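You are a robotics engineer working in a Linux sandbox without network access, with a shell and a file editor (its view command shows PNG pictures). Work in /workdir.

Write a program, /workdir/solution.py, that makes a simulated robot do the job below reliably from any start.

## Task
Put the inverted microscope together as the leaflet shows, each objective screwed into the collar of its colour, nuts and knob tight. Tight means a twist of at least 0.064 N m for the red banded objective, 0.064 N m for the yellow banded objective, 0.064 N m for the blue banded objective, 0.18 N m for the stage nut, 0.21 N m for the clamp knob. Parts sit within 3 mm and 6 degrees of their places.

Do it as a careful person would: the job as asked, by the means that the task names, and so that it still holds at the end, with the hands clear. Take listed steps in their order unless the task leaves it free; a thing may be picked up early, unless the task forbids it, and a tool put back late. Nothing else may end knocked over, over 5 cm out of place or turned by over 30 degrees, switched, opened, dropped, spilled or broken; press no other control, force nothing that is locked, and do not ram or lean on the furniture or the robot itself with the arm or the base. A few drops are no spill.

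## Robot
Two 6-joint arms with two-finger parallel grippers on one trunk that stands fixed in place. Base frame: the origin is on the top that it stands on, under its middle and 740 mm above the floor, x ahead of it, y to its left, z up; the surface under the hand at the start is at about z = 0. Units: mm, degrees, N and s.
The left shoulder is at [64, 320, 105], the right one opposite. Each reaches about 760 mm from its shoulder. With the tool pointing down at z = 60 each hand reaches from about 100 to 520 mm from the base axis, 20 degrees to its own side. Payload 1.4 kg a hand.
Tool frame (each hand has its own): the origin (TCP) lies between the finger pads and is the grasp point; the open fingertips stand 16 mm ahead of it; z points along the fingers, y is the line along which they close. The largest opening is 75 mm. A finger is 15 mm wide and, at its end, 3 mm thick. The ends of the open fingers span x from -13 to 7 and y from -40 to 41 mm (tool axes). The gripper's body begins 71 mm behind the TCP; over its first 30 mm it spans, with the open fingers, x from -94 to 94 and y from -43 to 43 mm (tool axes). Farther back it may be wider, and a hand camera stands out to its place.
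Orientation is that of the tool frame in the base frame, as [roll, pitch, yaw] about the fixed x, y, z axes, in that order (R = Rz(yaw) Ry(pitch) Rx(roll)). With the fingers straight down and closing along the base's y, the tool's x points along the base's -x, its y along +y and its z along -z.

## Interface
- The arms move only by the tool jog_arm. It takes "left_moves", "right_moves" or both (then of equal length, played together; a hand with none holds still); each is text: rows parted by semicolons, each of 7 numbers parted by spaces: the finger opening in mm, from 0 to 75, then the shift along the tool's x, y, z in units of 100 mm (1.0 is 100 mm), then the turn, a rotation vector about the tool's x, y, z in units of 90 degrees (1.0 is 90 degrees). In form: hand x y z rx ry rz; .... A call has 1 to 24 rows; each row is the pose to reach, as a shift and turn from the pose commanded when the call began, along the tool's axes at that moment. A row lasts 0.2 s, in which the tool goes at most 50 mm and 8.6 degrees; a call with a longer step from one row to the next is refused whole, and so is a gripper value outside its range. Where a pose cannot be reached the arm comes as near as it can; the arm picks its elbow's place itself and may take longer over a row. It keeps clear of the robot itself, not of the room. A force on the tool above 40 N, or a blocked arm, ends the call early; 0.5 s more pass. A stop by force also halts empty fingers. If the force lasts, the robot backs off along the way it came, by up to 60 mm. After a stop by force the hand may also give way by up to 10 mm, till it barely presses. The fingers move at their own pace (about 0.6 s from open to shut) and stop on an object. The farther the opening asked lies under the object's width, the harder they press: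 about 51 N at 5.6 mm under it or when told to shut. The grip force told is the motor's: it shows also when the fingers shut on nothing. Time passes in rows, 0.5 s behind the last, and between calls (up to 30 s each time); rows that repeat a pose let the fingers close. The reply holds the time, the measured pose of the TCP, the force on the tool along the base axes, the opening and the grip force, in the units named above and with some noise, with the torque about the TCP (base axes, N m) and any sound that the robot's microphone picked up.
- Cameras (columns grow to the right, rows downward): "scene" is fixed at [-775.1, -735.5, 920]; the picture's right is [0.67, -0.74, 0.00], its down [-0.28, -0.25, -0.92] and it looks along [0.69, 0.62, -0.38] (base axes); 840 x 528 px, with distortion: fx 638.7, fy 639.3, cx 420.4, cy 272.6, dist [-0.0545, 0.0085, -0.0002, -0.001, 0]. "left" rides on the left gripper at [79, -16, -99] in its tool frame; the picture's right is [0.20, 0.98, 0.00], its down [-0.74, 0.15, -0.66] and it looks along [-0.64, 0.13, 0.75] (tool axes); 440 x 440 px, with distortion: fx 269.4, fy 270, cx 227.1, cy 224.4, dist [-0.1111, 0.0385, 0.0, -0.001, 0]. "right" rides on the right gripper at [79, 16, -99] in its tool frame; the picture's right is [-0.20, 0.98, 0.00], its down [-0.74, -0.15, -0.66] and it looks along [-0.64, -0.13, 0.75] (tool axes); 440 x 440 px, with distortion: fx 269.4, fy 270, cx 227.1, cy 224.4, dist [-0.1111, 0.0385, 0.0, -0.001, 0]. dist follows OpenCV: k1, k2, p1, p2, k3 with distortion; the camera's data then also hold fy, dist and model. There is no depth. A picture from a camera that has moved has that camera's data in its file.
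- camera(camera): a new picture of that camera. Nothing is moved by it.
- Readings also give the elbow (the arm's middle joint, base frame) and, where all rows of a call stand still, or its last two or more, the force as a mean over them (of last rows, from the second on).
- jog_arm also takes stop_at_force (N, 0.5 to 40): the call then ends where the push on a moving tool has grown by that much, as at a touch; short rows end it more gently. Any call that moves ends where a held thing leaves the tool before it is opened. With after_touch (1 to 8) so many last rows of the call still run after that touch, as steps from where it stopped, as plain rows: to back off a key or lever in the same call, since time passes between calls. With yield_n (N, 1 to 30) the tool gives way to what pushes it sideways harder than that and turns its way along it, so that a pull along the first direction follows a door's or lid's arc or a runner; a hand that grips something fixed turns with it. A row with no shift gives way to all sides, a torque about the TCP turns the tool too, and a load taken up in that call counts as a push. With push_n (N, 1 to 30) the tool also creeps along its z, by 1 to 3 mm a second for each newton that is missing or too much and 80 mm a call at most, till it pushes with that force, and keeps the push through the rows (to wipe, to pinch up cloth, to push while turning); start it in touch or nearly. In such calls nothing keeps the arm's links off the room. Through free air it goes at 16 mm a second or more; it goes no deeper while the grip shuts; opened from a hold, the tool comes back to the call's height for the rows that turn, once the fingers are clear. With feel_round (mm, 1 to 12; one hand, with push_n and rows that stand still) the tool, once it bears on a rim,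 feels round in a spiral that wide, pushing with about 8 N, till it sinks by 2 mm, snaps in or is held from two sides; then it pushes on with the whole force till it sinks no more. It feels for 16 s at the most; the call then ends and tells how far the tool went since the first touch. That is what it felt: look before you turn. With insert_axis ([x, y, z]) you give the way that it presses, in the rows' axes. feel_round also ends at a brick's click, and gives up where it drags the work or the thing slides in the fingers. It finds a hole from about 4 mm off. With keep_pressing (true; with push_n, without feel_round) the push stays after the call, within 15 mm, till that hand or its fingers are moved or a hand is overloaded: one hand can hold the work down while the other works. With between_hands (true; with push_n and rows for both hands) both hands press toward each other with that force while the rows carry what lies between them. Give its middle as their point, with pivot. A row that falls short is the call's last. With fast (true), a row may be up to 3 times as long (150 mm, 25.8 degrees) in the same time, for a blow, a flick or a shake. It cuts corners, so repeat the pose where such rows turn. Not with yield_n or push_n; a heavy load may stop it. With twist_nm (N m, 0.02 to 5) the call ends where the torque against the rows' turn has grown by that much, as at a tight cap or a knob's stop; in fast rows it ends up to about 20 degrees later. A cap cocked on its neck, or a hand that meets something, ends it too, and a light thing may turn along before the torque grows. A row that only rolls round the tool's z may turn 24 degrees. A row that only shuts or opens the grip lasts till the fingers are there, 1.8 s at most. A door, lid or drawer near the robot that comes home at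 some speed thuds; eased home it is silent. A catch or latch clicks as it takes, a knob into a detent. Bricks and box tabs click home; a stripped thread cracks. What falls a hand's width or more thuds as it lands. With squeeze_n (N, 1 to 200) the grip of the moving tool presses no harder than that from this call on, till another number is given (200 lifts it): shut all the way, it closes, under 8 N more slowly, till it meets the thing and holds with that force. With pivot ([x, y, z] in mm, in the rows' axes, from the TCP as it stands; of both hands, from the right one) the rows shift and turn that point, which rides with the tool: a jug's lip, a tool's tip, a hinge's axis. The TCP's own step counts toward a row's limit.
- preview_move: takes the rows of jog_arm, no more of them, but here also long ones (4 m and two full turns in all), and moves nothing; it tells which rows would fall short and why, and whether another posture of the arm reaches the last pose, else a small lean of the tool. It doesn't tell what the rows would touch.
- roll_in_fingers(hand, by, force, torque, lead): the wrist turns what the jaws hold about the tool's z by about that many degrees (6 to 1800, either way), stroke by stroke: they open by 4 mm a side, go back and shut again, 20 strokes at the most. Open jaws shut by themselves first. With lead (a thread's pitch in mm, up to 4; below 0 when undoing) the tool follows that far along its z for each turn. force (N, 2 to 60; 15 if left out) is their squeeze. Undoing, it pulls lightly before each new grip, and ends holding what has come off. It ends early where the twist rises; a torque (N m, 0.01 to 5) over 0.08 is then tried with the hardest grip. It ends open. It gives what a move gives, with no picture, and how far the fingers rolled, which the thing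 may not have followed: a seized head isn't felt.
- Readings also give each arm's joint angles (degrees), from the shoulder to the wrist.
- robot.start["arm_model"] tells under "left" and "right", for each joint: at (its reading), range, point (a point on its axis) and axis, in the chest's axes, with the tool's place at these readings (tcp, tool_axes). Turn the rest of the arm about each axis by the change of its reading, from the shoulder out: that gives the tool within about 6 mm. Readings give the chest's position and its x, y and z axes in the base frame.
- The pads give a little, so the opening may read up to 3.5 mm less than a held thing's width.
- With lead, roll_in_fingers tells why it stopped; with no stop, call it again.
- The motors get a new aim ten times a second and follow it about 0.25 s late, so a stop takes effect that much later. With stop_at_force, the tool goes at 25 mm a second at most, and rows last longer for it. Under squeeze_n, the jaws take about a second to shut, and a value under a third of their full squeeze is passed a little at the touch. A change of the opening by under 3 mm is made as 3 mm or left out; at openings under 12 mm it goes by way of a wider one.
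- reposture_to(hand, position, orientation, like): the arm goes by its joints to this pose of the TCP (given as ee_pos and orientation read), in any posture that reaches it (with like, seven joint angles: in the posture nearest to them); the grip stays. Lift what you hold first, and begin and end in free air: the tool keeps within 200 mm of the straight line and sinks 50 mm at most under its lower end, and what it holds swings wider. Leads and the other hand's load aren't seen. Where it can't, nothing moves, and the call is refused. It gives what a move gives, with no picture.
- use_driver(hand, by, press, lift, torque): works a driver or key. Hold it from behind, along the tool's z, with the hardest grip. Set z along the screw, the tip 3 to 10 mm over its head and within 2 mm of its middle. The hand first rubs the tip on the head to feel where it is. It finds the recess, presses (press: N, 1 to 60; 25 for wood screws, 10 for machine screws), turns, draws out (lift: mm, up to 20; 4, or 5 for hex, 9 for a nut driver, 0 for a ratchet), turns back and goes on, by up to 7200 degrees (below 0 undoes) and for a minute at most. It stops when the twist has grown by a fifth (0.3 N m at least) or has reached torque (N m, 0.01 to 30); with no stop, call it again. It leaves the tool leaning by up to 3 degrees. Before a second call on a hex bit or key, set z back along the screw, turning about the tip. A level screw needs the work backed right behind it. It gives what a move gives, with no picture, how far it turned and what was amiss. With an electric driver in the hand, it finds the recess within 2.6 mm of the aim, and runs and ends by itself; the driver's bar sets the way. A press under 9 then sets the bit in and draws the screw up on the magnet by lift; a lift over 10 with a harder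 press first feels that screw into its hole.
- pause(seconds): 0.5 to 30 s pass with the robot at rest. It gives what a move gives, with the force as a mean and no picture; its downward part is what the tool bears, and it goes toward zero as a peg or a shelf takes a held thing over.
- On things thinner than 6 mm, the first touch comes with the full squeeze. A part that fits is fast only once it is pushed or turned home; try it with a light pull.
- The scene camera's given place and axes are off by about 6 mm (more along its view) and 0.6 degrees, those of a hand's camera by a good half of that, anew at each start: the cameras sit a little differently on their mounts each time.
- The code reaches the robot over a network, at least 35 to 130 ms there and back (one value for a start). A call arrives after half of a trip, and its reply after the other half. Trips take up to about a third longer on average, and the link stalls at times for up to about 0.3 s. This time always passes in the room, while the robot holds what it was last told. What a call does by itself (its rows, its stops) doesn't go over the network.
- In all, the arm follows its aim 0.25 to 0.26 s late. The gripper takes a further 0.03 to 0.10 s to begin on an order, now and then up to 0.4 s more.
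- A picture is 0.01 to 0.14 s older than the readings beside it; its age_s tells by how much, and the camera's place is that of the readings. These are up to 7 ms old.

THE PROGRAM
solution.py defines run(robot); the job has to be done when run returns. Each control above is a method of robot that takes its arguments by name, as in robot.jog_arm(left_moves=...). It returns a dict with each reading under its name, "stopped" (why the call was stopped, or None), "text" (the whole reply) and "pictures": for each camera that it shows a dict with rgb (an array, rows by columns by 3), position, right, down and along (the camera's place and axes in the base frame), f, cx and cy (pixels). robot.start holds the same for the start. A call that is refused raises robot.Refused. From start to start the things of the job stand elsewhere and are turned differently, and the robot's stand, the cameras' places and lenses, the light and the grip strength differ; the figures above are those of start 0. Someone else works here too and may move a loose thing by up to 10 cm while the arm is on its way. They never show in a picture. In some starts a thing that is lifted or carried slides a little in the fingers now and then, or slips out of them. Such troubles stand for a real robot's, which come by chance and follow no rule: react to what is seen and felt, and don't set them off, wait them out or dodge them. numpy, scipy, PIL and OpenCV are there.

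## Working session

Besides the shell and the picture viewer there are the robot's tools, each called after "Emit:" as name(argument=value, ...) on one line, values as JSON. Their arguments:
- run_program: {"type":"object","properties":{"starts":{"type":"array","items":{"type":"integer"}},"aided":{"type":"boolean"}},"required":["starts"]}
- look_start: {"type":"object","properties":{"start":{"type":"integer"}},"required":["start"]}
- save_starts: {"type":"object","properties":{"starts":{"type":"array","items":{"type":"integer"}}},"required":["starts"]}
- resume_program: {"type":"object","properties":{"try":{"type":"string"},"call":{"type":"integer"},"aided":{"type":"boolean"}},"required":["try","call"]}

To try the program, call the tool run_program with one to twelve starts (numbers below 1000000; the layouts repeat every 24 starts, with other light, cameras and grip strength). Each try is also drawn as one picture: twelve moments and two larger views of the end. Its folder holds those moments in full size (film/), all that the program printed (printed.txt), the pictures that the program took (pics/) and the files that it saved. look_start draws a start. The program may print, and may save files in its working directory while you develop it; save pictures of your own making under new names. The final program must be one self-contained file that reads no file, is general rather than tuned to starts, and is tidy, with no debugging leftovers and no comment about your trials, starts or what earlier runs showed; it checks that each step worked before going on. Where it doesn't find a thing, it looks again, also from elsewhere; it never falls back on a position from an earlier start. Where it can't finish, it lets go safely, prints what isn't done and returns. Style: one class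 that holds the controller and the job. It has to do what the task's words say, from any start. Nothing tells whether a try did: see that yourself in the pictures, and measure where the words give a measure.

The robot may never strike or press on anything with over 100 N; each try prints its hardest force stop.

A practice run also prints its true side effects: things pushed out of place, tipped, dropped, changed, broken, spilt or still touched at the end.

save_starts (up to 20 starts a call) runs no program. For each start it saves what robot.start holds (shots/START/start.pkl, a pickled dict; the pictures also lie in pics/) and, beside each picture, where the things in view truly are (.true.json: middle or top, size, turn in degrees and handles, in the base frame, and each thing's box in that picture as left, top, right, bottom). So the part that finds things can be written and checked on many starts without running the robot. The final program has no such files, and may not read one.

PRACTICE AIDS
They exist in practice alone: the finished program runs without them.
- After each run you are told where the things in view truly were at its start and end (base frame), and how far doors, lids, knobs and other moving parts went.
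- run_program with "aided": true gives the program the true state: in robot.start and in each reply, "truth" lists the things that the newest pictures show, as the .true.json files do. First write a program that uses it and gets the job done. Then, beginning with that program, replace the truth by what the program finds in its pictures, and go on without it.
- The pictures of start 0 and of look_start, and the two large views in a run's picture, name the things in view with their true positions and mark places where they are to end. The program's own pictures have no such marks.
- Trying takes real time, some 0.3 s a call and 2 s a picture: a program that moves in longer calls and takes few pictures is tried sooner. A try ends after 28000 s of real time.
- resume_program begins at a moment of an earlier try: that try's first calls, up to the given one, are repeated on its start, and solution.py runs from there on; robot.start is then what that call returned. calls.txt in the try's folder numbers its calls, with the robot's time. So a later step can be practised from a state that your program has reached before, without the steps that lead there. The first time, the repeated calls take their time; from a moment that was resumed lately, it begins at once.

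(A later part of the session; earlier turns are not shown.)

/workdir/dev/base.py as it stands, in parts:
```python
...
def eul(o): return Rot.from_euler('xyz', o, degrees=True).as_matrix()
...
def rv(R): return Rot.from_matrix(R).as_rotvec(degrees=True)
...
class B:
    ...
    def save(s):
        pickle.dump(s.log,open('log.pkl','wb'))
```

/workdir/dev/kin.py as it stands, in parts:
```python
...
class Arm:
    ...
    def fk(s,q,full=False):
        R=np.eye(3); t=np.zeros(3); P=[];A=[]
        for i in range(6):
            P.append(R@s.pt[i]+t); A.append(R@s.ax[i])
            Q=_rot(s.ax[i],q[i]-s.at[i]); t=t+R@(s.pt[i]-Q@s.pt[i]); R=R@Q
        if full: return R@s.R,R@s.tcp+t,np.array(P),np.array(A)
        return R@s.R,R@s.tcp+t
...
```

```bash
cd /workdir; grep -n "" runs/004_start0/printed.txt | cut -c1-170 | head -52; python3 -c "
import pickle
l=pickle.load(open('runs/004_start0/log.pkl','rb'))
base=set(l[1][2].keys())
for i,(t,c,o) in enumerate(l):
    ex=[x for x in o['text'].split('\n') if not any(x.startswith(k) for k in ('left_','right_','t:','chest','left joints','right joints','taken'))]
    if ex: print(i,o.get('t'),[e[:300] for e in ex])
" | head -30
```

```text
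1:left t 1.1 cmd [110. 540. 110.] err [-0.2  0.7 -1.5] rot [-0.1  0.2  0.1] F [0.5, -0.2, -0.3] gap 74.9 q [-68.6, -2.7, 0.0, 111.0, 71.9, 90.1, -68.6]
2:left t 2.5 cmd [190. 520.  70.] err [ 1.4  1.2 -0.5] rot [-0.1  0.1 -0.2] F [-1.2, -1.0, 0.3] gap 74.9 q [-51.6, 3.8, 0.0, 113.4, 63.0, 90.0, -51.8]
3:left t 4.9 cmd [200. 520.  70.] err [-0.6  0.1 -0.1] rot [ 0.3 -0.2 -0.6] F [-0.4, -3.0, -0.4] gap 74.9 q [-57.9, 8.2, 0.0, 108.4, 63.1, 90.0, 1.5]
4:left t 6.3 cmd [200. 600.  90.] err [ 0.1 -1.5  0.5] rot [ 0.3 -0.2  0.1] F [-1.8, -3.3, -1.1] gap 74.9 q [-64.3, 22.3, 0.0, 85.6, 71.7, 90.0, -4.2]
5:left t 7.7 cmd [270. 600.  90.] err [-0.3 -1.3  2.6] rot [ 0.2 -0.1  0.2] F [-2.2, -1.9, -1.3] gap 74.9 q [-53.3, 30.7, 0.0, 72.9, 76.2, 90.0, -13.2]
6:left t 9.1 cmd [350. 540.  80.] err [-0.5 -1.8  0.8] rot [-0.1 -0.1  0.3] F [-4.5, -3.2, -1.3] gap 74.9 q [-37.5, 33.1, 0.0, 71.7, 75.1, 89.9, -17.2]
7:skip [380, 620, 80] 0 50 [-45.4  60.5  22.   88.   90.    4.6]
8:left t 10.9 cmd [430. 560.  90.] err [-1.6 -0.3 -1.2] rot [ 0.2  0.1 -0.1] F [-4.3, -3.7, -1.8] gap 74.9 q [-34.6, 43.9, 0.0, 51.2, 75.2, 87.7, -14.6]
9:left t 12.2 cmd [420. 640.  90.] err [-1.6 -0.6  1. ] rot [0.4 0.  0. ] F [-0.1, 0.2, 1.1] gap 74.9 q [-43.3, 53.1, 0.0, 34.4, 77.6, 86.9, -13.0]
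10:left t 13.9 cmd [330. 560.  70.] err [-0.2 -0.8 -1. ] rot [-0.   0.5  0.4] F [2.1, 2.6, 0.5] gap 74.9 q [-46.8, 8.0, 0.0, 110.7, 34.3, 77.5, -23.4]
11:left t 15.5 cmd [200. 560.  80.] err [ 1.8 -0.2 -0.1] rot [ 0.5 -0.2 -0.5] F [0.1, 2.3, -0.1] gap 74.9 q [-63.5, -11.5, 0.0, 127.6, 34.1, 83.1, -12.2]
12:left t 16.9 cmd [130. 480.  60.] err [4.6 9.2 1.5] rot [ 0.7 -0.4  0.2] F [0.9, 1.3, 0.7] gap 74.9 q [-71.6, -28.9, 0.0, 141.4, 43.1, 81.0, -19.6]
13:left t 19.0 cmd [220. 500. 160.] err [5.6 5.4 0.6] rot [ 0.3 -0.5  0.3] F [-1.8, -1.9, -1.7] gap 74.9 q [-44.5, 4.6, 0.0, 91.6, 83.2, 89.8, -44.2]
14:left t 21.1 cmd [250. 420. 165.] err [7.1 5.6 1. ] rot [ 0.5 -0.5  0.4] F [1.4, 0.8, 0.6] gap 74.9 q [-22.3, -5.3, 0.0, 100.3, 84.4, 90.3, -66.9]
15:left t 23.1 cmd [320. 440. 160.] err [3.4 5.5 1.4] rot [ 0.4 -0.1  0.2] F [-3.0, 0.3, -1.8] gap 74.9 q [-20.8, 2.5, 0.0, 93.8, 83.5, 90.3, -110.7]
16:left t 24.6 cmd [330. 380. 160.] err [4.2 6.3 1.7] rot [ 0.1 -0.3 -0.2] F [-0.9, 0.3, -1.1] gap 74.9 q [-9.2, 6.3, 0.0, 89.7, 83.8, 90.1, -69.3]
17:left t 27.2 cmd [300. 380. 165.] err [5.4 5.4 1. ] rot [ 0.3 -0.3 -0.4] F [0.2, 0.5, -1.2] gap 74.9 q [-16.3, 6.8, 0.0, 88.0, 84.9, 90.2, -16.7]
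18:left t 28.6 cmd [300. 290. 165.] err [ 6.2  5.6 -1. ] rot [-0.  -0.2 -0.3] F [3.0, 0.0, 2.0] gap 74.9 q [1.0, 4.3, 0.0, 91.2, 84.3, 90.0, 0.6]
19:left t 30.0 cmd [300. 200. 165.] err [ 5.8  3.3 -0.1] rot [-0.1 -0.4 -0.3] F [-3.0, 0.8, -1.9] gap 74.9 q [18.5, 7.5, 0.0, 87.5, 84.6, 90.0, 18.2]
20:left t 32.4 cmd [340. 200. 160.] err [4.3 5.8 1.1] rot [ 0.3 -0.1  0.3] F [-4.1, 2.3, -1.1] gap 74.9 q [23.4, 14.2, 0.0, 80.4, 85.5, 90.2, -36.3]
21:left t 34.0 cmd [340. 270. 160.] err [4.8 5.3 0.6] rot [0.4 0.1 0.1] F [1.2, -0.4, 1.3] gap 74.9 q [13.8, 5.1, 0.0, 91.2, 83.9, 90.4, -76.1]
22:left t 38.8 cmd [340. 300. 160.] err [5.2 5.9 0.9] rot [ 0.4 -0.1 -0.4] F [2.6, -0.2, 1.9] gap 74.9 q [-7.9, 8.7, 0.0, 86.9, 84.1, 90.4, 51.7]
23:left t 40.4 cmd [340. 220. 160.] err [4.1 7.  1.9] rot [ 0.2 -0.2 -0.2] F [3.2, -0.5, 1.9] gap 74.9 q [6.0, 3.2, 0.0, 92.8, 83.8, 90.2, 95.7]
24:left t 42.0 cmd [330. 350. 160.] err [4.5 4.6 1.6] rot [ 0.5 -0.1  0.1] F [-3.2, -2.7, -3.7] gap 74.9 q [-19.9, 2.8, 0.0, 93.4, 83.6, 90.5, 80.3]
25:left t 45.4 cmd [380. 280. 150.] err [3.8 5.6 2.1] rot [ 0.4 -0.5  0.1] F [-4.8, -0.1, -2.0] gap 74.9 q [2.4, 21.7, 0.0, 72.4, 85.4, 90.4, 2.5]
26:left t 46.6 cmd [330. 270. 120.] err [5.8 5.  0.8] rot [ 0.3 -0.2 -0.4] F [3.8, 0.5, 1.2] gap 74.9 q [4.7, 10.4, 0.0, 94.1, 75.3, 90.3, 4.3]
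27:left t 48.6 cmd [330. 230. 125.] err [6.3 6.2 0. ] rot [ 0.1 -0.4  0.1] F [-0.1, 0.4, -0.7] gap 74.9 q [17.3, 10.6, 0.0, 93.0, 76.2, 90.2, -27.6]
28:left t 52.4 cmd [330. 290. 125.] err [4.8 6.8 0.2] rot [ 0.3 -0.  -0.4] F [-1.2, -0.8, -0.1] gap 74.9 q [-7.3, 4.4, 0.0, 100.0, 75.6, 90.3, 62.2]
29:left t 55.0 cmd [240. 290. 160.] err [5.2 6.2 1. ] rot [ 0.3 -0.6  0.4] F [1.1, 1.5, 1.7] gap 74.9 q [1.5, -22.9, 0.0, 113.8, 73.5, 90.8, 1.7]
30:left t 56.4 cmd [230. 200. 160.] err [3.9 5.1 0.6] rot [ 0.1 -0.  -0.3] F [-1.3, 1.5, 0.5] gap 74.9 q [33.5, -27.0, 0.0, 117.4, 68.4, 103.5, 30.8]
31:left t 57.8 cmd [220. 290. 130.] err [ 6.5 -0.2  4. ] rot [0.4 1.3 0.1] F [0.8, -1.2, 1.8] gap 74.9 q [6.7, -51.8, 0.0, 136.8, 56.5, 94.5, 5.0]
32:left t 58.8 cmd [220. 400. 140.] err [   6.4 -110.    -6. ] rot [0.5 1.3 0.2] F [0.0, 0.0, 2.2] gap 74.9 q [6.6, -51.8, 0.0, 136.8, 56.5, 94.6, 5.0]
33:left t 59.8 cmd [230. 430. 170.] err [  -3.6 -140.   -36. ] rot [-1.8 -8.6 30.1] F [0.6, -0.4, 1.4] gap 74.9 q [6.6, -51.8, 0.0, 136.8, 56.5, 94.6, 5.0]
34:left t 61.4 cmd [250. 300. 240.] err [  46.5 -114.4  -26.3] rot [-2.2 -9.  29.4] F [-1.1, 1.0, -2.4] gap 74.9 q [32.0, -10.6, 0.0, 94.2, 78.4, 112.3, 58.7]
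35:left t 64.0 cmd [300. 300. 240.] err [ 38.6 -88.7 -17.5] rot [-2.  -8.7 30.2] F [-1.3, 0.9, -2.7] gap 74.9 q [31.6, -0.3, 0.0, 85.4, 77.4, 112.3, -10.8]
36:left t 68.4 cmd [300. 300. 240.] err [ 39.  -88.8 -17.5] rot [-1.9 -8.8 29.4] F [-1.4, 1.8, -2.6] gap 74.9 q [20.8, -16.3, 0.0, 100.8, 74.0, 108.6, 117.4]
37:left t 73.4 cmd [400. 300. 200.] err [ 30.6 -40.2  -2.6] rot [-2.3 -8.9 30. ] F [0.4, 0.7, 0.8] gap 74.9 q [18.5, 9.0, 0.0, 83.3, 65.4, 107.7, -44.1]
38:left t 76.4 cmd [400. 250. 200.] err [ 41.3 -10.4  -2.7] rot [-46.5 -15.  122.6] F [2.6, 0.1, 1.2] gap 74.9 q [22.8, 1.8, 0.0, 96.2, 61.4, 109.4, -117.2]
39:left t 79.0 cmd [200. 500. 200.] err [ 176.2 -572.2  -19.7] rot [-46.8 -15.4 122.2] F [0.4, 0.9, -1.2] gap 74.9 q [58.4, 29.2, 0.0, 61.7, 71.5, 102.3, -117.0]
40:right t 80.8 cmd [ 330. -250.  130.] err [ 0.  -0.3 -1.1] rot [ 0.1  0.1 -0.3] F [2.7, 0.8, 1.0] gap 74.9 q [14.9, 8.7, 0.0, 94.3, 77.0, 89.9, -29.8]
41:right t 82.0 cmd [ 370. -150.   80.] err [-24.7 -49.2  20.7] rot [-2.3  2.   0.8] F [-6.2, -6.5, -2.0] gap 74.9 q [23.4, 18.3, 0.0, 89.5, 75.1, 91.4, -22.4]
42:right t 83.4 cmd [ 450. -130.   80.] err [-21.7 -44.1  20.2] rot [-0.9  1.4  0.9] F [-5.1, -2.2, -2.2] gap 74.9 q [20.0, 28.3, 0.0, 73.8, 70.4, 86.0, -25.6]
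43:right t 84.6 cmd [460. -60.  80.] err [-17.4 -54.4  19.7] rot [-1.1  1.  -0.7] F [-4.2, -2.3, -2.2] gap 74.9 q [26.1, 32.3, 0.0, 68.0, 67.2, 84.7, -22.6]
44:right t 85.9 cmd [ 450. -130.   80.] err [-17.5 -51.   18.7] rot [-0.5  0.4 -1.2] F [0.5, -0.5, -0.1] gap 74.9 q [18.8, 27.7, 0.0, 75.1, 68.7, 86.1, -24.7]
45:right t 87.6 cmd [ 300. -200.  100.] err [-15.8 -49.5  19.8] rot [-0.8  0.  -1.6] F [2.7, 1.8, 0.9] gap 74.9 q [18.0, -0.5, 0.0, 106.4, 74.4, 90.8, -25.4]
46:right t 88.9 cmd [ 190. -160.   70.] err [ 30.4 -68.2  37.2] rot [-1.4  1.5 -7.9] F [2.5, -1.2, 0.6] gap 74.9 q [29.8, -10.4, 0.0, 118.4, 74.0, 90.3, -22.3]
47:right t 89.9 cmd [180. -60. 100.] err [  40.4 -168.2    7.2] rot [-1.4  1.5 -7.8] F [2.6, -0.9, -1.3] gap 74.9 q [29.8, -10.4, 0.0, 118.4, 74.0, 90.3, -22.3]
48:right t 90.9 cmd [180.  20. 120.] err [  40.4 -248.2  -12.8] rot [ -1.5   1.4 -17.8] F [1.4, -0.7, -1.2] gap 74.9 q [29.8, -10.4, 0.0, 118.4, 74.0, 90.3, -22.3]
49:skip [200, 30, 160] 0 20 [62.3 28.4 60.8 88.  90.  42.3]
50:right t 92.7 cmd [ 220. -130.  200.] err [  -6.5 -250.8  -12.1] rot [ -1.2   0.5 -18.6] F [0.1, 2.8, -1.8] gap 74.9 q [-35.3, -25.9, 0.0, 109.4, 84.1, 69.4, -59.7]
51:right t 94.1 cmd [ 240. -120.  130.] err [  -5.4 -259.3  -13.3] rot [ -0.6   0.9 -18.8] F [0.4, -0.2, 1.5] gap 74.9 q [-49.3, -31.1, 0.0, 133.0, 64.6, 47.9, -70.3]
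52:right t 95.5 cmd [ 240. -120.  230.] err [  -2.2 -258.   -14.5] rot [ -0.6   0.3 -17.9] F [-1.2, 1.0, -1.7] gap 74.9 q [-44.0, -25.3, 0.0, 105.8, 84.4, 53.2, -66.2]
21 16.9 ["left hand out of reach, approached as far as the arm can: row 3 (row 3: the arm would meet the robot's body; short by 9.0 mm and 0.0 degrees)"]
59 57.8 ["left hand out of reach, approached as far as the arm can: row 3 (row 3: the arm would meet the robot's body; short by 8.0 mm and 1.0 degrees)"]
61 58.8 ["left hand out of reach, approached as far as the arm can: row 1 (row 1: the arm would meet the robot's body; short by 36.0 mm and 0.0 degrees)"]
63 59.8 ["left hand out of reach, approached as far as the arm can: row 1 (row 1: the arm would meet the robot's body; short by 10.0 mm and 8.0 degrees)"]
73 76.4 ['left hand out of reach, approached as far as the arm can: row 11 (row 11: joint 6 at its end (1 is at the shoulder); short by 2.0 mm and 8.0 degrees)']
78 82.0 ['right hand out of reach, approached as far as the arm can: row 2 (row 2: the arm would meet the other arm; short by 6.0 mm and 0.0 degrees)']
82 84.6 ['right hand out of reach, approached as far as the arm can: row 2 (row 2: the arm would meet the other arm; short by 13.0 mm and 1.0 degrees)']
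87 88.9 ['right hand out of reach, approached as far as the arm can: row 3 (row 3: the arm would meet the other arm; short by 26.0 mm and 3.0 degrees)', 'the right forearm leant on something, up to 35 N', 'hardest press of base, trunk or arm so far: 32 N']
89 89.9 ['right hand out of reach, approached as far as the arm can: row 1 (row 1: the arm would meet the other arm; short by 36.0 mm and 0.0 degrees)', 'hardest press of base, trunk or arm so far: 32 N']
91 90.9 ['right hand out of reach, approached as far as the arm can: row 1 (row 1: the arm would meet the other arm; short by 28.0 mm and 3.0 degrees)', 'hardest press of base, trunk or arm so far: 32 N']
93 92.7 ['the right forearm leant on something, up to 5 N', 'hardest press of base, trunk or arm so far: 32 N']
95 94.1 ['hardest press of base, trunk or arm so far: 32 N']
97 95.5 ['hardest press of base, trunk or arm so far: 32 N']
99 96.9 ['hardest press of base, trunk or arm so far: 32 N']
101 98.3 ['hardest press of base, trunk or arm so far: 32 N']
103 99.4 ['hardest press of base, trunk or arm so far: 32 N']
105 100.9 ['hardest press of base, trunk or arm so far: 32 N']
```

```bash
cd /workdir; ls runs/004_start0/pics | grep png | tr '\n' ' '; python3 - <<'E'
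import sys,glob; sys.path.insert(0,'dev')
from PIL import Image, ImageDraw
import numpy as np
def mont(files,out,cols=4,scale=1,gain=1.4):
    ims=[Image.open(f).convert('RGB').rotate(180) for f in files]
    w,h=ims[0].size; w=int(w*scale);h=int(h*scale)
    M=Image.new('RGB',(w*cols,h*((len(ims)+cols-1)//cols)))
    for i,(im,f) in enumerate(zip(ims,files)):
        im=Image.fromarray((np.clip(np.asarray(im)/255*gain,0,1)**.8*255).astype('uint8')).resize((w,h),Image.LANCZOS); ImageDraw.Draw(im).text((3,3),f.split('/')[-1],fill=(255,255,0)); M.paste(im,(w*(i%cols),h*(i//cols)))
    M.save(out)
F=sorted(glob.glob('runs/004_start0/pics/*left.png'))[1:]
mont(F[:12],'v/a.png',4,.9); mont(F[12:28],'v/b.png',4,.9)
E
```

```text
000_left.png 000_right.png 000_scene.png 002_left.png 004_left.png 006_left.png 009_left.png 011_left.png 013_left.png 016_left.png 018_left.png 020_left.png 022_left.png 025_left.png 027_left.png 029_left.png 032_left.png 034_left.png 036_left.png 039_left.png 041_left.png 043_left.png 046_left.png 048_left.png 051_left.png 053_left.png 056_left.png 058_left.png 060_left.png 063_left.png 065_left.png 067_left.png 070_left.png 072_left.png 074_left.png 076_left.png 079_left.png 081_left.png 084_left.png 086_left.png 090_right.png 092_right.png 094_right.png 097_right.png 100_right.png 102_right.png 105_right.png 107_right.png 109_right.png 111_right.png 114_right.png 116_right.png 118_right.png 120_right.png 123_right.png 124_scene.png 
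```

View /workdir/v/a.png

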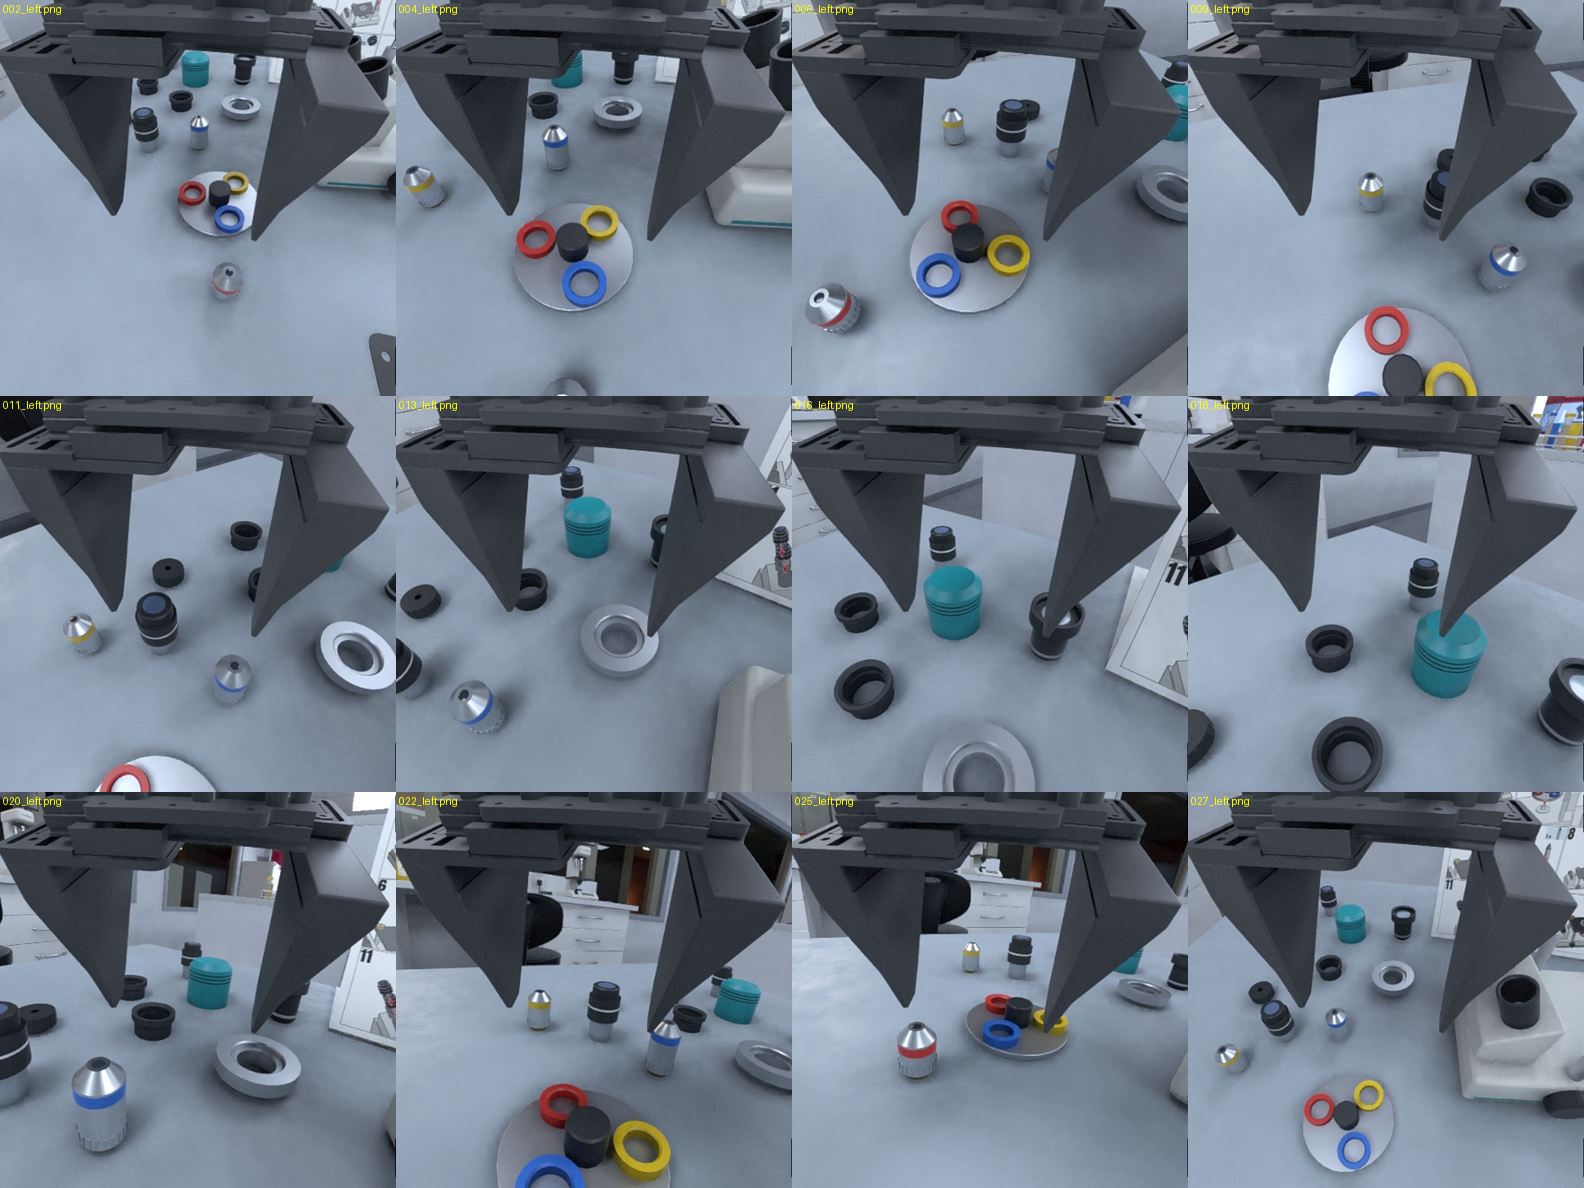

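View /workdir/v/b.png

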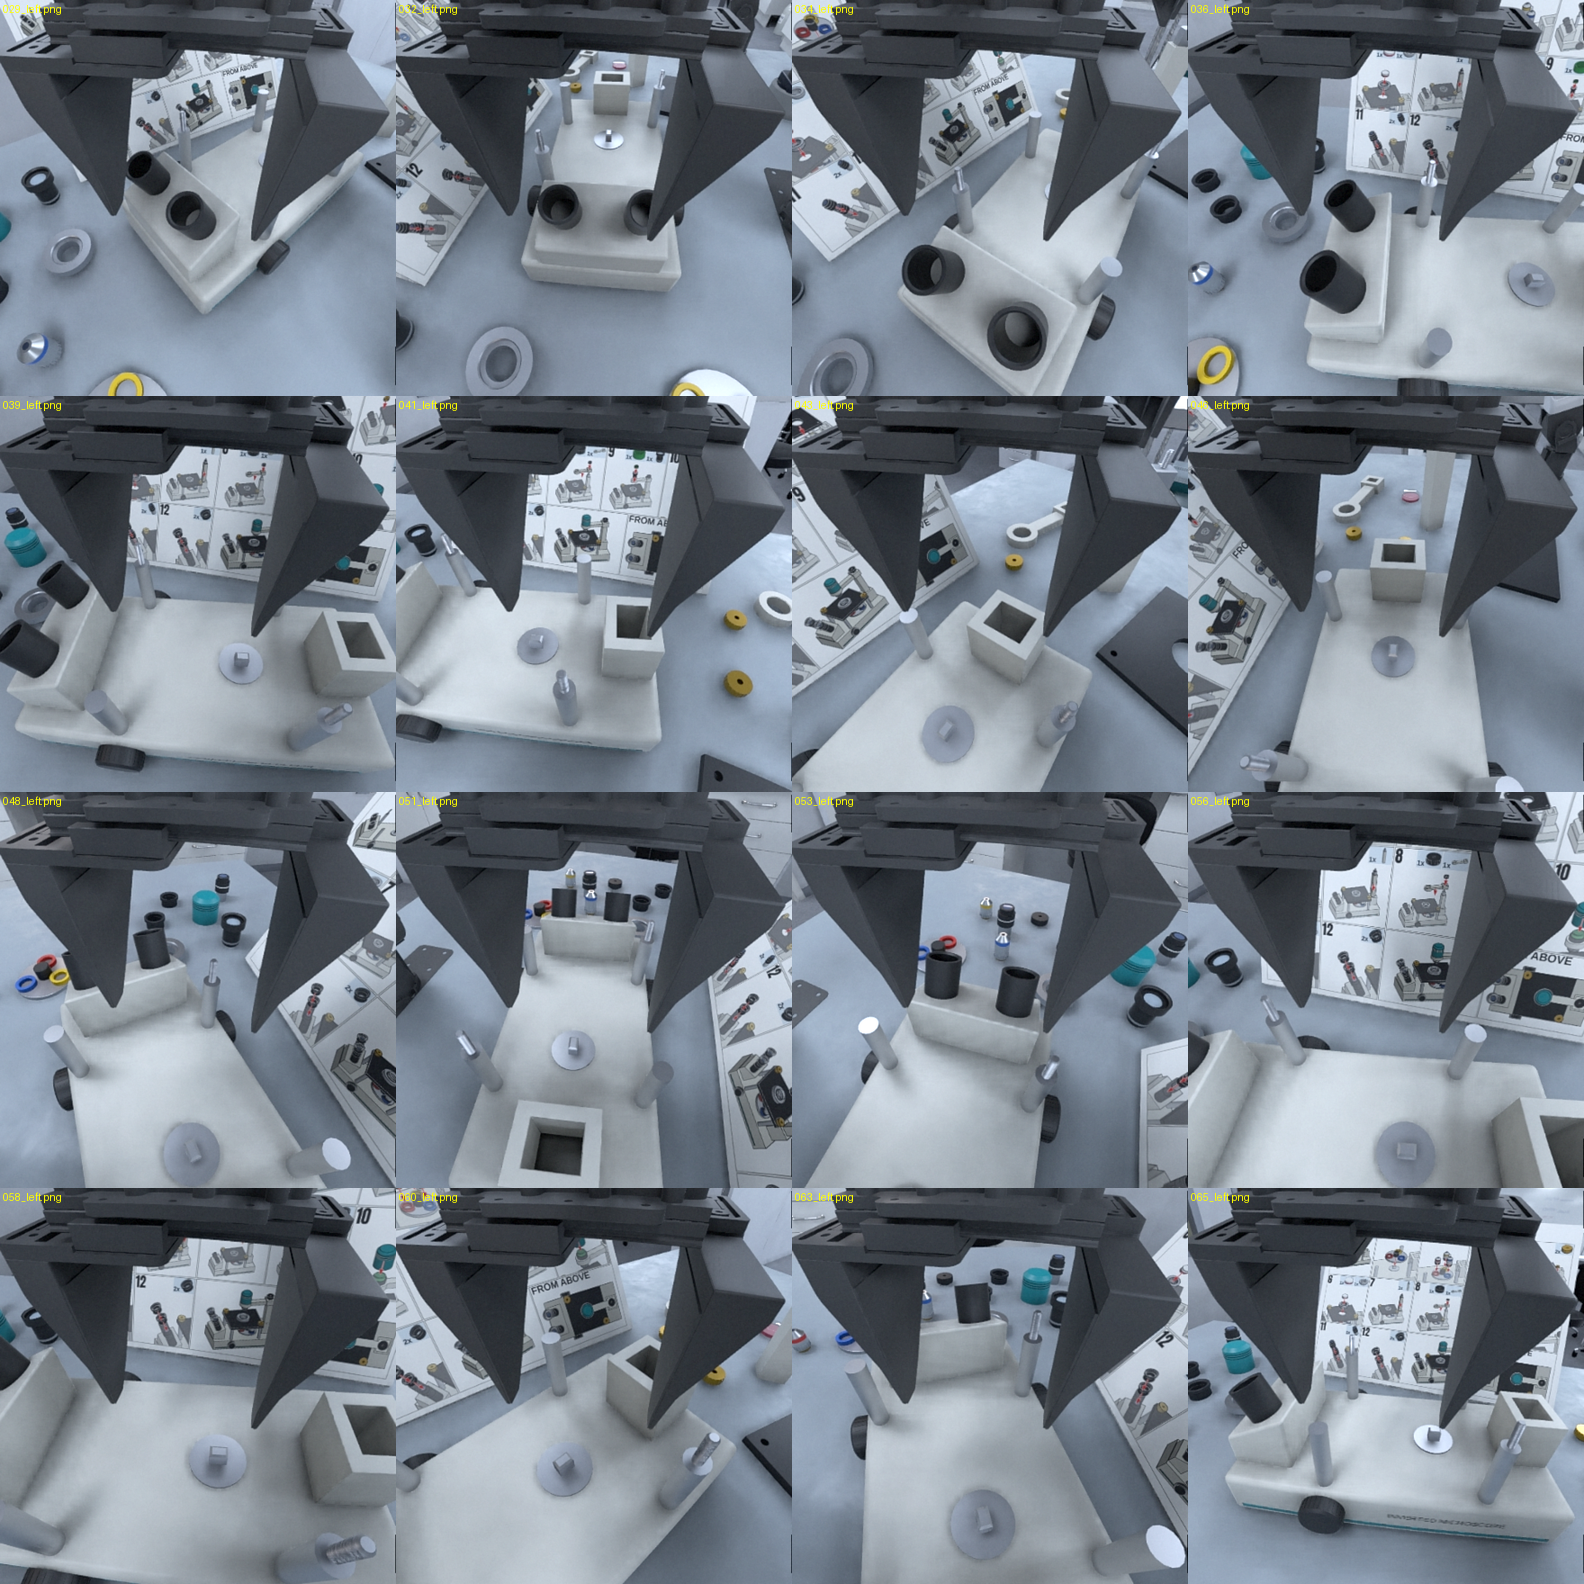

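```bash
cd /workdir; python3 - <<'E'
import pickle,numpy as np
l=pickle.load(open('runs/004_start0/log.pkl','rb'))
print(l[2][2].keys(), l[2][2]['truth'] if not isinstance(l[2][2]['truth'],list) else l[2][2]['truth'][:2])
print(l[1][2].get('truth'))
S={}
for t,c,o in l[:70]:
    tr=o.get('truth') or []
    for x in tr: S[(x['name'],tuple(x['centre']))]=x
for k,x in S.items(): print({a:b for a,b in x.items() if a!='box'})
E
```

```text
dict_keys(['stopped', 'text', 'taken', 'truth', 'pictures']) [{'name': 'microscope stand', 'centre': [330.0, 290.0, 66.0], 'size': [298.0, 178.0, 132.0], 'yaw': -82.0, 'tilt': 0, 'foot_top_z': [0.0, 132.0]}, {'name': 'nosepiece', 'centre': [195.0, 531.0, 13.0], 'size': [86.0, 86.0, 25.0], 'yaw': -90.0, 'tilt': 0, 'foot_top_z': [0.0, 25.0]}]
[{'name': 'microscope stand', 'centre': [330.0, 290.0, 66.0], 'size': [298.0, 178.0, 132.0], 'yaw': -82.0, 'tilt': 0, 'foot_top_z': [0.0, 132.0]}, {'name': 'nosepiece', 'centre': [195.0, 531.0, 13.0], 'size': [86.0, 86.0, 25.0], 'yaw': -90.0, 'tilt': 0, 'foot_top_z': [0.0, 25.0]}, {'name': 'stage plate', 'centre': [195.0, 22.0, 5.0], 'size': [160.0, 150.0, 10.0], 'yaw': -100.0, 'tilt': 0, 'foot_top_z': [0.0, 10.0]}, {'name': 'dish ring', 'centre': [379.0, 525.0, 9.0], 'size': [58.0, 58.0, 17.0], 'yaw': -89.0, 'tilt': 0, 'foot_top_z': [0.0, 17.0]}, {'name': 'culture dish', 'centre': [370.0, -114.0, 7.0], 'size': [35.0, 35.0, 13.0], 'yaw': -116.0, 'tilt': 0, 'foot_top_z': [0.0, 13.0]}, {'name': 'lamp pillar', 'centre': [320.0, -25.0, 91.0], 'size': [26.0, 32.0, 181.0], 'yaw': -54.0, 'tilt': 0, 'foot_top_z': [0.0, 181.0]}, {'name': 'lamp arm', 'centre': [468.0, -80.0, 11.0], 'size': [156.0, 52.0, 22.0], 'yaw': -101.0, 'tilt': 0, 'foot_top_z': [0.0, 22.0]}, {'name': 'condenser', 'centre': [492.0, 531.0, 24.0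], 'size': [40.0, 40.0, 48.0], 'yaw': -72.0, 'tilt': 0, 'foot_top_z': [0.0, 48.0]}, {'name': 'light filter', 'centre': [197.0, -142.0, 7.0], 'size': [32.0, 32.0, 14.0], 'yaw': -65.0, 'tilt': 0, 'foot_top_z': [0.0, 14.0]}, {'name': 'lamp housing', 'centre': [477.0, 617.0, 25.0], 'size': [50.0, 50.0, 50.0], 'yaw': -86.0, 'tilt': 0, 'foot_top_z': [0.0, 50.0]}, {'name': 'eyepiece', 'centre': [267.0, 634.0, 27.0], 'size': [30.0, 30.0, 54.0], 'yaw': -112.0, 'tilt': 0, 'foot_top_z': [0.0, 54.0]}, {'name': 'eyecup', 'centre': [380.0, 619.0, 10.0], 'size': [38.0, 38.0, 20.0], 'yaw': -108.0, 'tilt': 0, 'foot_top_z': [0.0, 20.0]}, {'name': 'eyepiece', 'centre': [536.0, 681.0, 27.0], 'size': [30.0, 30.0, 54.0], 'yaw': -124.0, 'tilt': 0, 'foot_top_z': [0.0, 54.0]}, {'name': 'eyecup', 'centre': [424.0, 692.0, 10.0], 'size': [38.0, 38.0, 20.0], 'yaw': -65.0, 'tilt': 0, 'foot_top_z': [0.0, 20.0]}, {'name': 'red banded objective', 'centre': [107.0, 511.0, 17.0], 'size': [22.0, 22.0, 33.0], 'yaw': -103.0, 'tilt': 0, 'foot_top_z': [0.0, 33.0]}, {'name': 'yellow banded objective', 'centre': [216.0, 670.0, 20.0], 'size': [22.0, 22.0, 39.0], 'yaw': -78.0, 'tilt': 0, 'foot_top_z': [0.0, 39.0]}]
{'name': 'microscope stand', 'centre': [330.0, 290.0, 66.0], 'size': [298.0, 178.0, 132.0], 'yaw': -82.0, 'tilt': 0, 'foot_top_z': [0.0, 132.0]}
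{'name': 'nosepiece', 'centre': [195.0, 531.0, 13.0], 'size': [86.0, 86.0, 25.0], 'yaw': -90.0, 'tilt': 0, 'foot_top_z': [0.0, 25.0]}
{'name': 'stage plate', 'centre': [195.0, 22.0, 5.0], 'size': [160.0, 150.0, 10.0], 'yaw': -100.0, 'tilt': 0, 'foot_top_z': [0.0, 10.0]}
{'name': 'dish ring', 'centre': [379.0, 525.0, 9.0], 'size': [58.0, 58.0, 17.0], 'yaw': -89.0, 'tilt': 0, 'foot_top_z': [0.0, 17.0]}
{'name': 'culture dish', 'centre': [370.0, -114.0, 7.0], 'size': [35.0, 35.0, 13.0], 'yaw': -116.0, 'tilt': 0, 'foot_top_z': [0.0, 13.0]}
{'name': 'lamp pillar', 'centre': [320.0, -25.0, 91.0], 'size': [26.0, 32.0, 181.0], 'yaw': -54.0, 'tilt': 0, 'foot_top_z': [0.0, 181.0]}
{'name': 'lamp arm', 'centre': [468.0, -80.0, 11.0], 'size': [156.0, 52.0, 22.0], 'yaw': -101.0, 'tilt': 0, 'foot_top_z': [0.0, 22.0]}
{'name': 'condenser', 'centre': [492.0, 531.0, 24.0], 'size': [40.0, 40.0, 48.0], 'yaw': -72.0, 'tilt': 0, 'foot_top_z': [0.0, 48.0]}
{'name': 'light filter', 'centre': [197.0, -142.0, 7.0], 'size': [32.0, 32.0, 14.0], 'yaw': -65.0, 'tilt': 0, 'foot_top_z': [0.0, 14.0]}
{'name': 'lamp housing', 'centre': [477.0, 617.0, 25.0], 'size': [50.0, 50.0, 50.0], 'yaw': -86.0, 'tilt': 0, 'foot_top_z': [0.0, 50.0]}
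{'name': 'eyepiece', 'centre': [267.0, 634.0, 27.0], 'size': [30.0, 30.0, 54.0], 'yaw': -112.0, 'tilt': 0, 'foot_top_z': [0.0, 54.0]}
{'name': 'eyecup', 'centre': [380.0, 619.0, 10.0], 'size': [38.0, 38.0, 20.0], 'yaw': -108.0, 'tilt': 0, 'foot_top_z': [0.0, 20.0]}
{'name': 'eyepiece', 'centre': [536.0, 681.0, 27.0], 'size': [30.0, 30.0, 54.0], 'yaw': -124.0, 'tilt': 0, 'foot_top_z': [0.0, 54.0]}
{'name': 'eyecup', 'centre': [424.0, 692.0, 10.0], 'size': [38.0, 38.0, 20.0], 'yaw': -65.0, 'tilt': 0, 'foot_top_z': [0.0, 20.0]}
{'name': 'red banded objective', 'centre': [107.0, 511.0, 17.0], 'size': [22.0, 22.0, 33.0], 'yaw': -103.0, 'tilt': 0, 'foot_top_z': [0.0, 33.0]}
{'name': 'yellow banded objective', 'centre': [216.0, 670.0, 20.0], 'size': [22.0, 22.0, 39.0], 'yaw': -78.0, 'tilt': 0, 'foot_top_z': [0.0, 39.0]}
{'name': 'blue banded objective', 'centre': [284.0, 570.0, 23.0], 'size': [22.0, 22.0, 45.0], 'yaw': -89.0, 'tilt': 0, 'foot_top_z': [0.0, 45.0]}
{'name': 'stage nut', 'centre': [357.0, 46.0, 7.0], 'size': [26.0, 26.0, 14.0], 'yaw': -80.0, 'tilt': 0, 'foot_top_z': [0.0, 14.0]}
```

```bash
cd /workdir; cat > dev/sfm.py <<'E'
import sys; sys.path.insert(0,'/workdir/dev')
from base import *; from kin import *
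from scipy.optimize import least_squares
from scipy.sparse import lil_matrix
def load(path,h='left'):
    l=pickle.load(open(path,'rb')); V=[]; last=None
    for i,(t,c,o) in enumerate(l):
        if h+'_ee_pos' in o: last=o
        if h in o.get('pictures',{}):
            p=o['pictures'][h]
            V.append(dict(i=i,rgb=p['rgb'],q=np.array(last[h+'_joint angles'])[[0,1,3,4,5,6]],Rt=eul(last[h+'_orientation']),pt=np.array(last[h+'_ee_pos']),
              Rc=np.array([p['right'],p['down'],p['along']]).T,pc=np.array(p['position']),gap=last[h+'_finger_gap'],
              K=np.array([[p['f'],0,p['cx']],[0,p['fy'],p['cy']],[0,0,1]]),dist=np.array(p['dist'],float)))
    return l,V
if __name__=='__main__':
    l,V=load('runs/004_start0/log.pkl')
    for v in V[:6]+V[20:24]:
        print(v['Rt'].T@(v['pc']-v['pt']), np.round(rv(v['Rt'].T@v['Rc']),2).tolist())
    A=Arm(l[0][2]['arm_model']['left'])
    for v in V[::5]:
        R,p=A.fk(v['q']); print('fk',p-v['pt'],rv(R@v['Rt'].T))
    st=np.array([v['rgb'].mean(2) for v in V]); 
    from PIL import Image
    Image.fromarray(np.hstack([np.clip(st.max(0),0,255),np.clip(np.median(st,0)*2,0,255)]).astype('uint8')).resize((1760,880)).save('v/a.png')
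E
python3 dev/sfm.py
```

```text
[ 79.4 -15.9 -99.4] [-34.38, -27.93, 74.75]
[ 79.5 -15.6 -99.6] [-34.37, -28.01, 74.76]
[ 79.4 -15.8 -99.5] [-34.33, -27.95, 74.7]
[ 78.6 -15.8 -99.3] [-34.32, -27.95, 74.67]
[ 78.5 -15.6 -99.2] [-34.47, -28.01, 74.64]
[ 78.6 -15.7 -99.2] [-34.38, -28.04, 74.69]
[ 79.7 -16.9 -99.4] [-34.37, -27.93, 74.69]
[ 78.8 -15.7 -99.1] [-34.4, -27.91, 74.57]
[ 78.2 -15.8 -99.3] [-34.36, -27.96, 74.71]
[ 78.5 -16.6 -98.5] [-34.44, -27.94, 74.66]
fk [ 0.2  0.1 -0.3] [ 0.  -0.  -0.1]
fk [ 0.4  0.  -0.3] [-0.  -0.  -0.1]
fk [-0.2  0.2  0.1] [ 0. -0.  0.]
fk [-0.3  0.  -0.5] [-0.   0.1  0.1]
fk [-0.3 -0.   0.2] [ 0.  0. -0.]
fk [-0.1 -0.1  0.2] [-0. -0. -0.]
fk [-0.  -0.   0.2] [ 0.  -0.  -0.1]
fk [-0.1  0.  -0.5] [0.  0.1 0. ]
```

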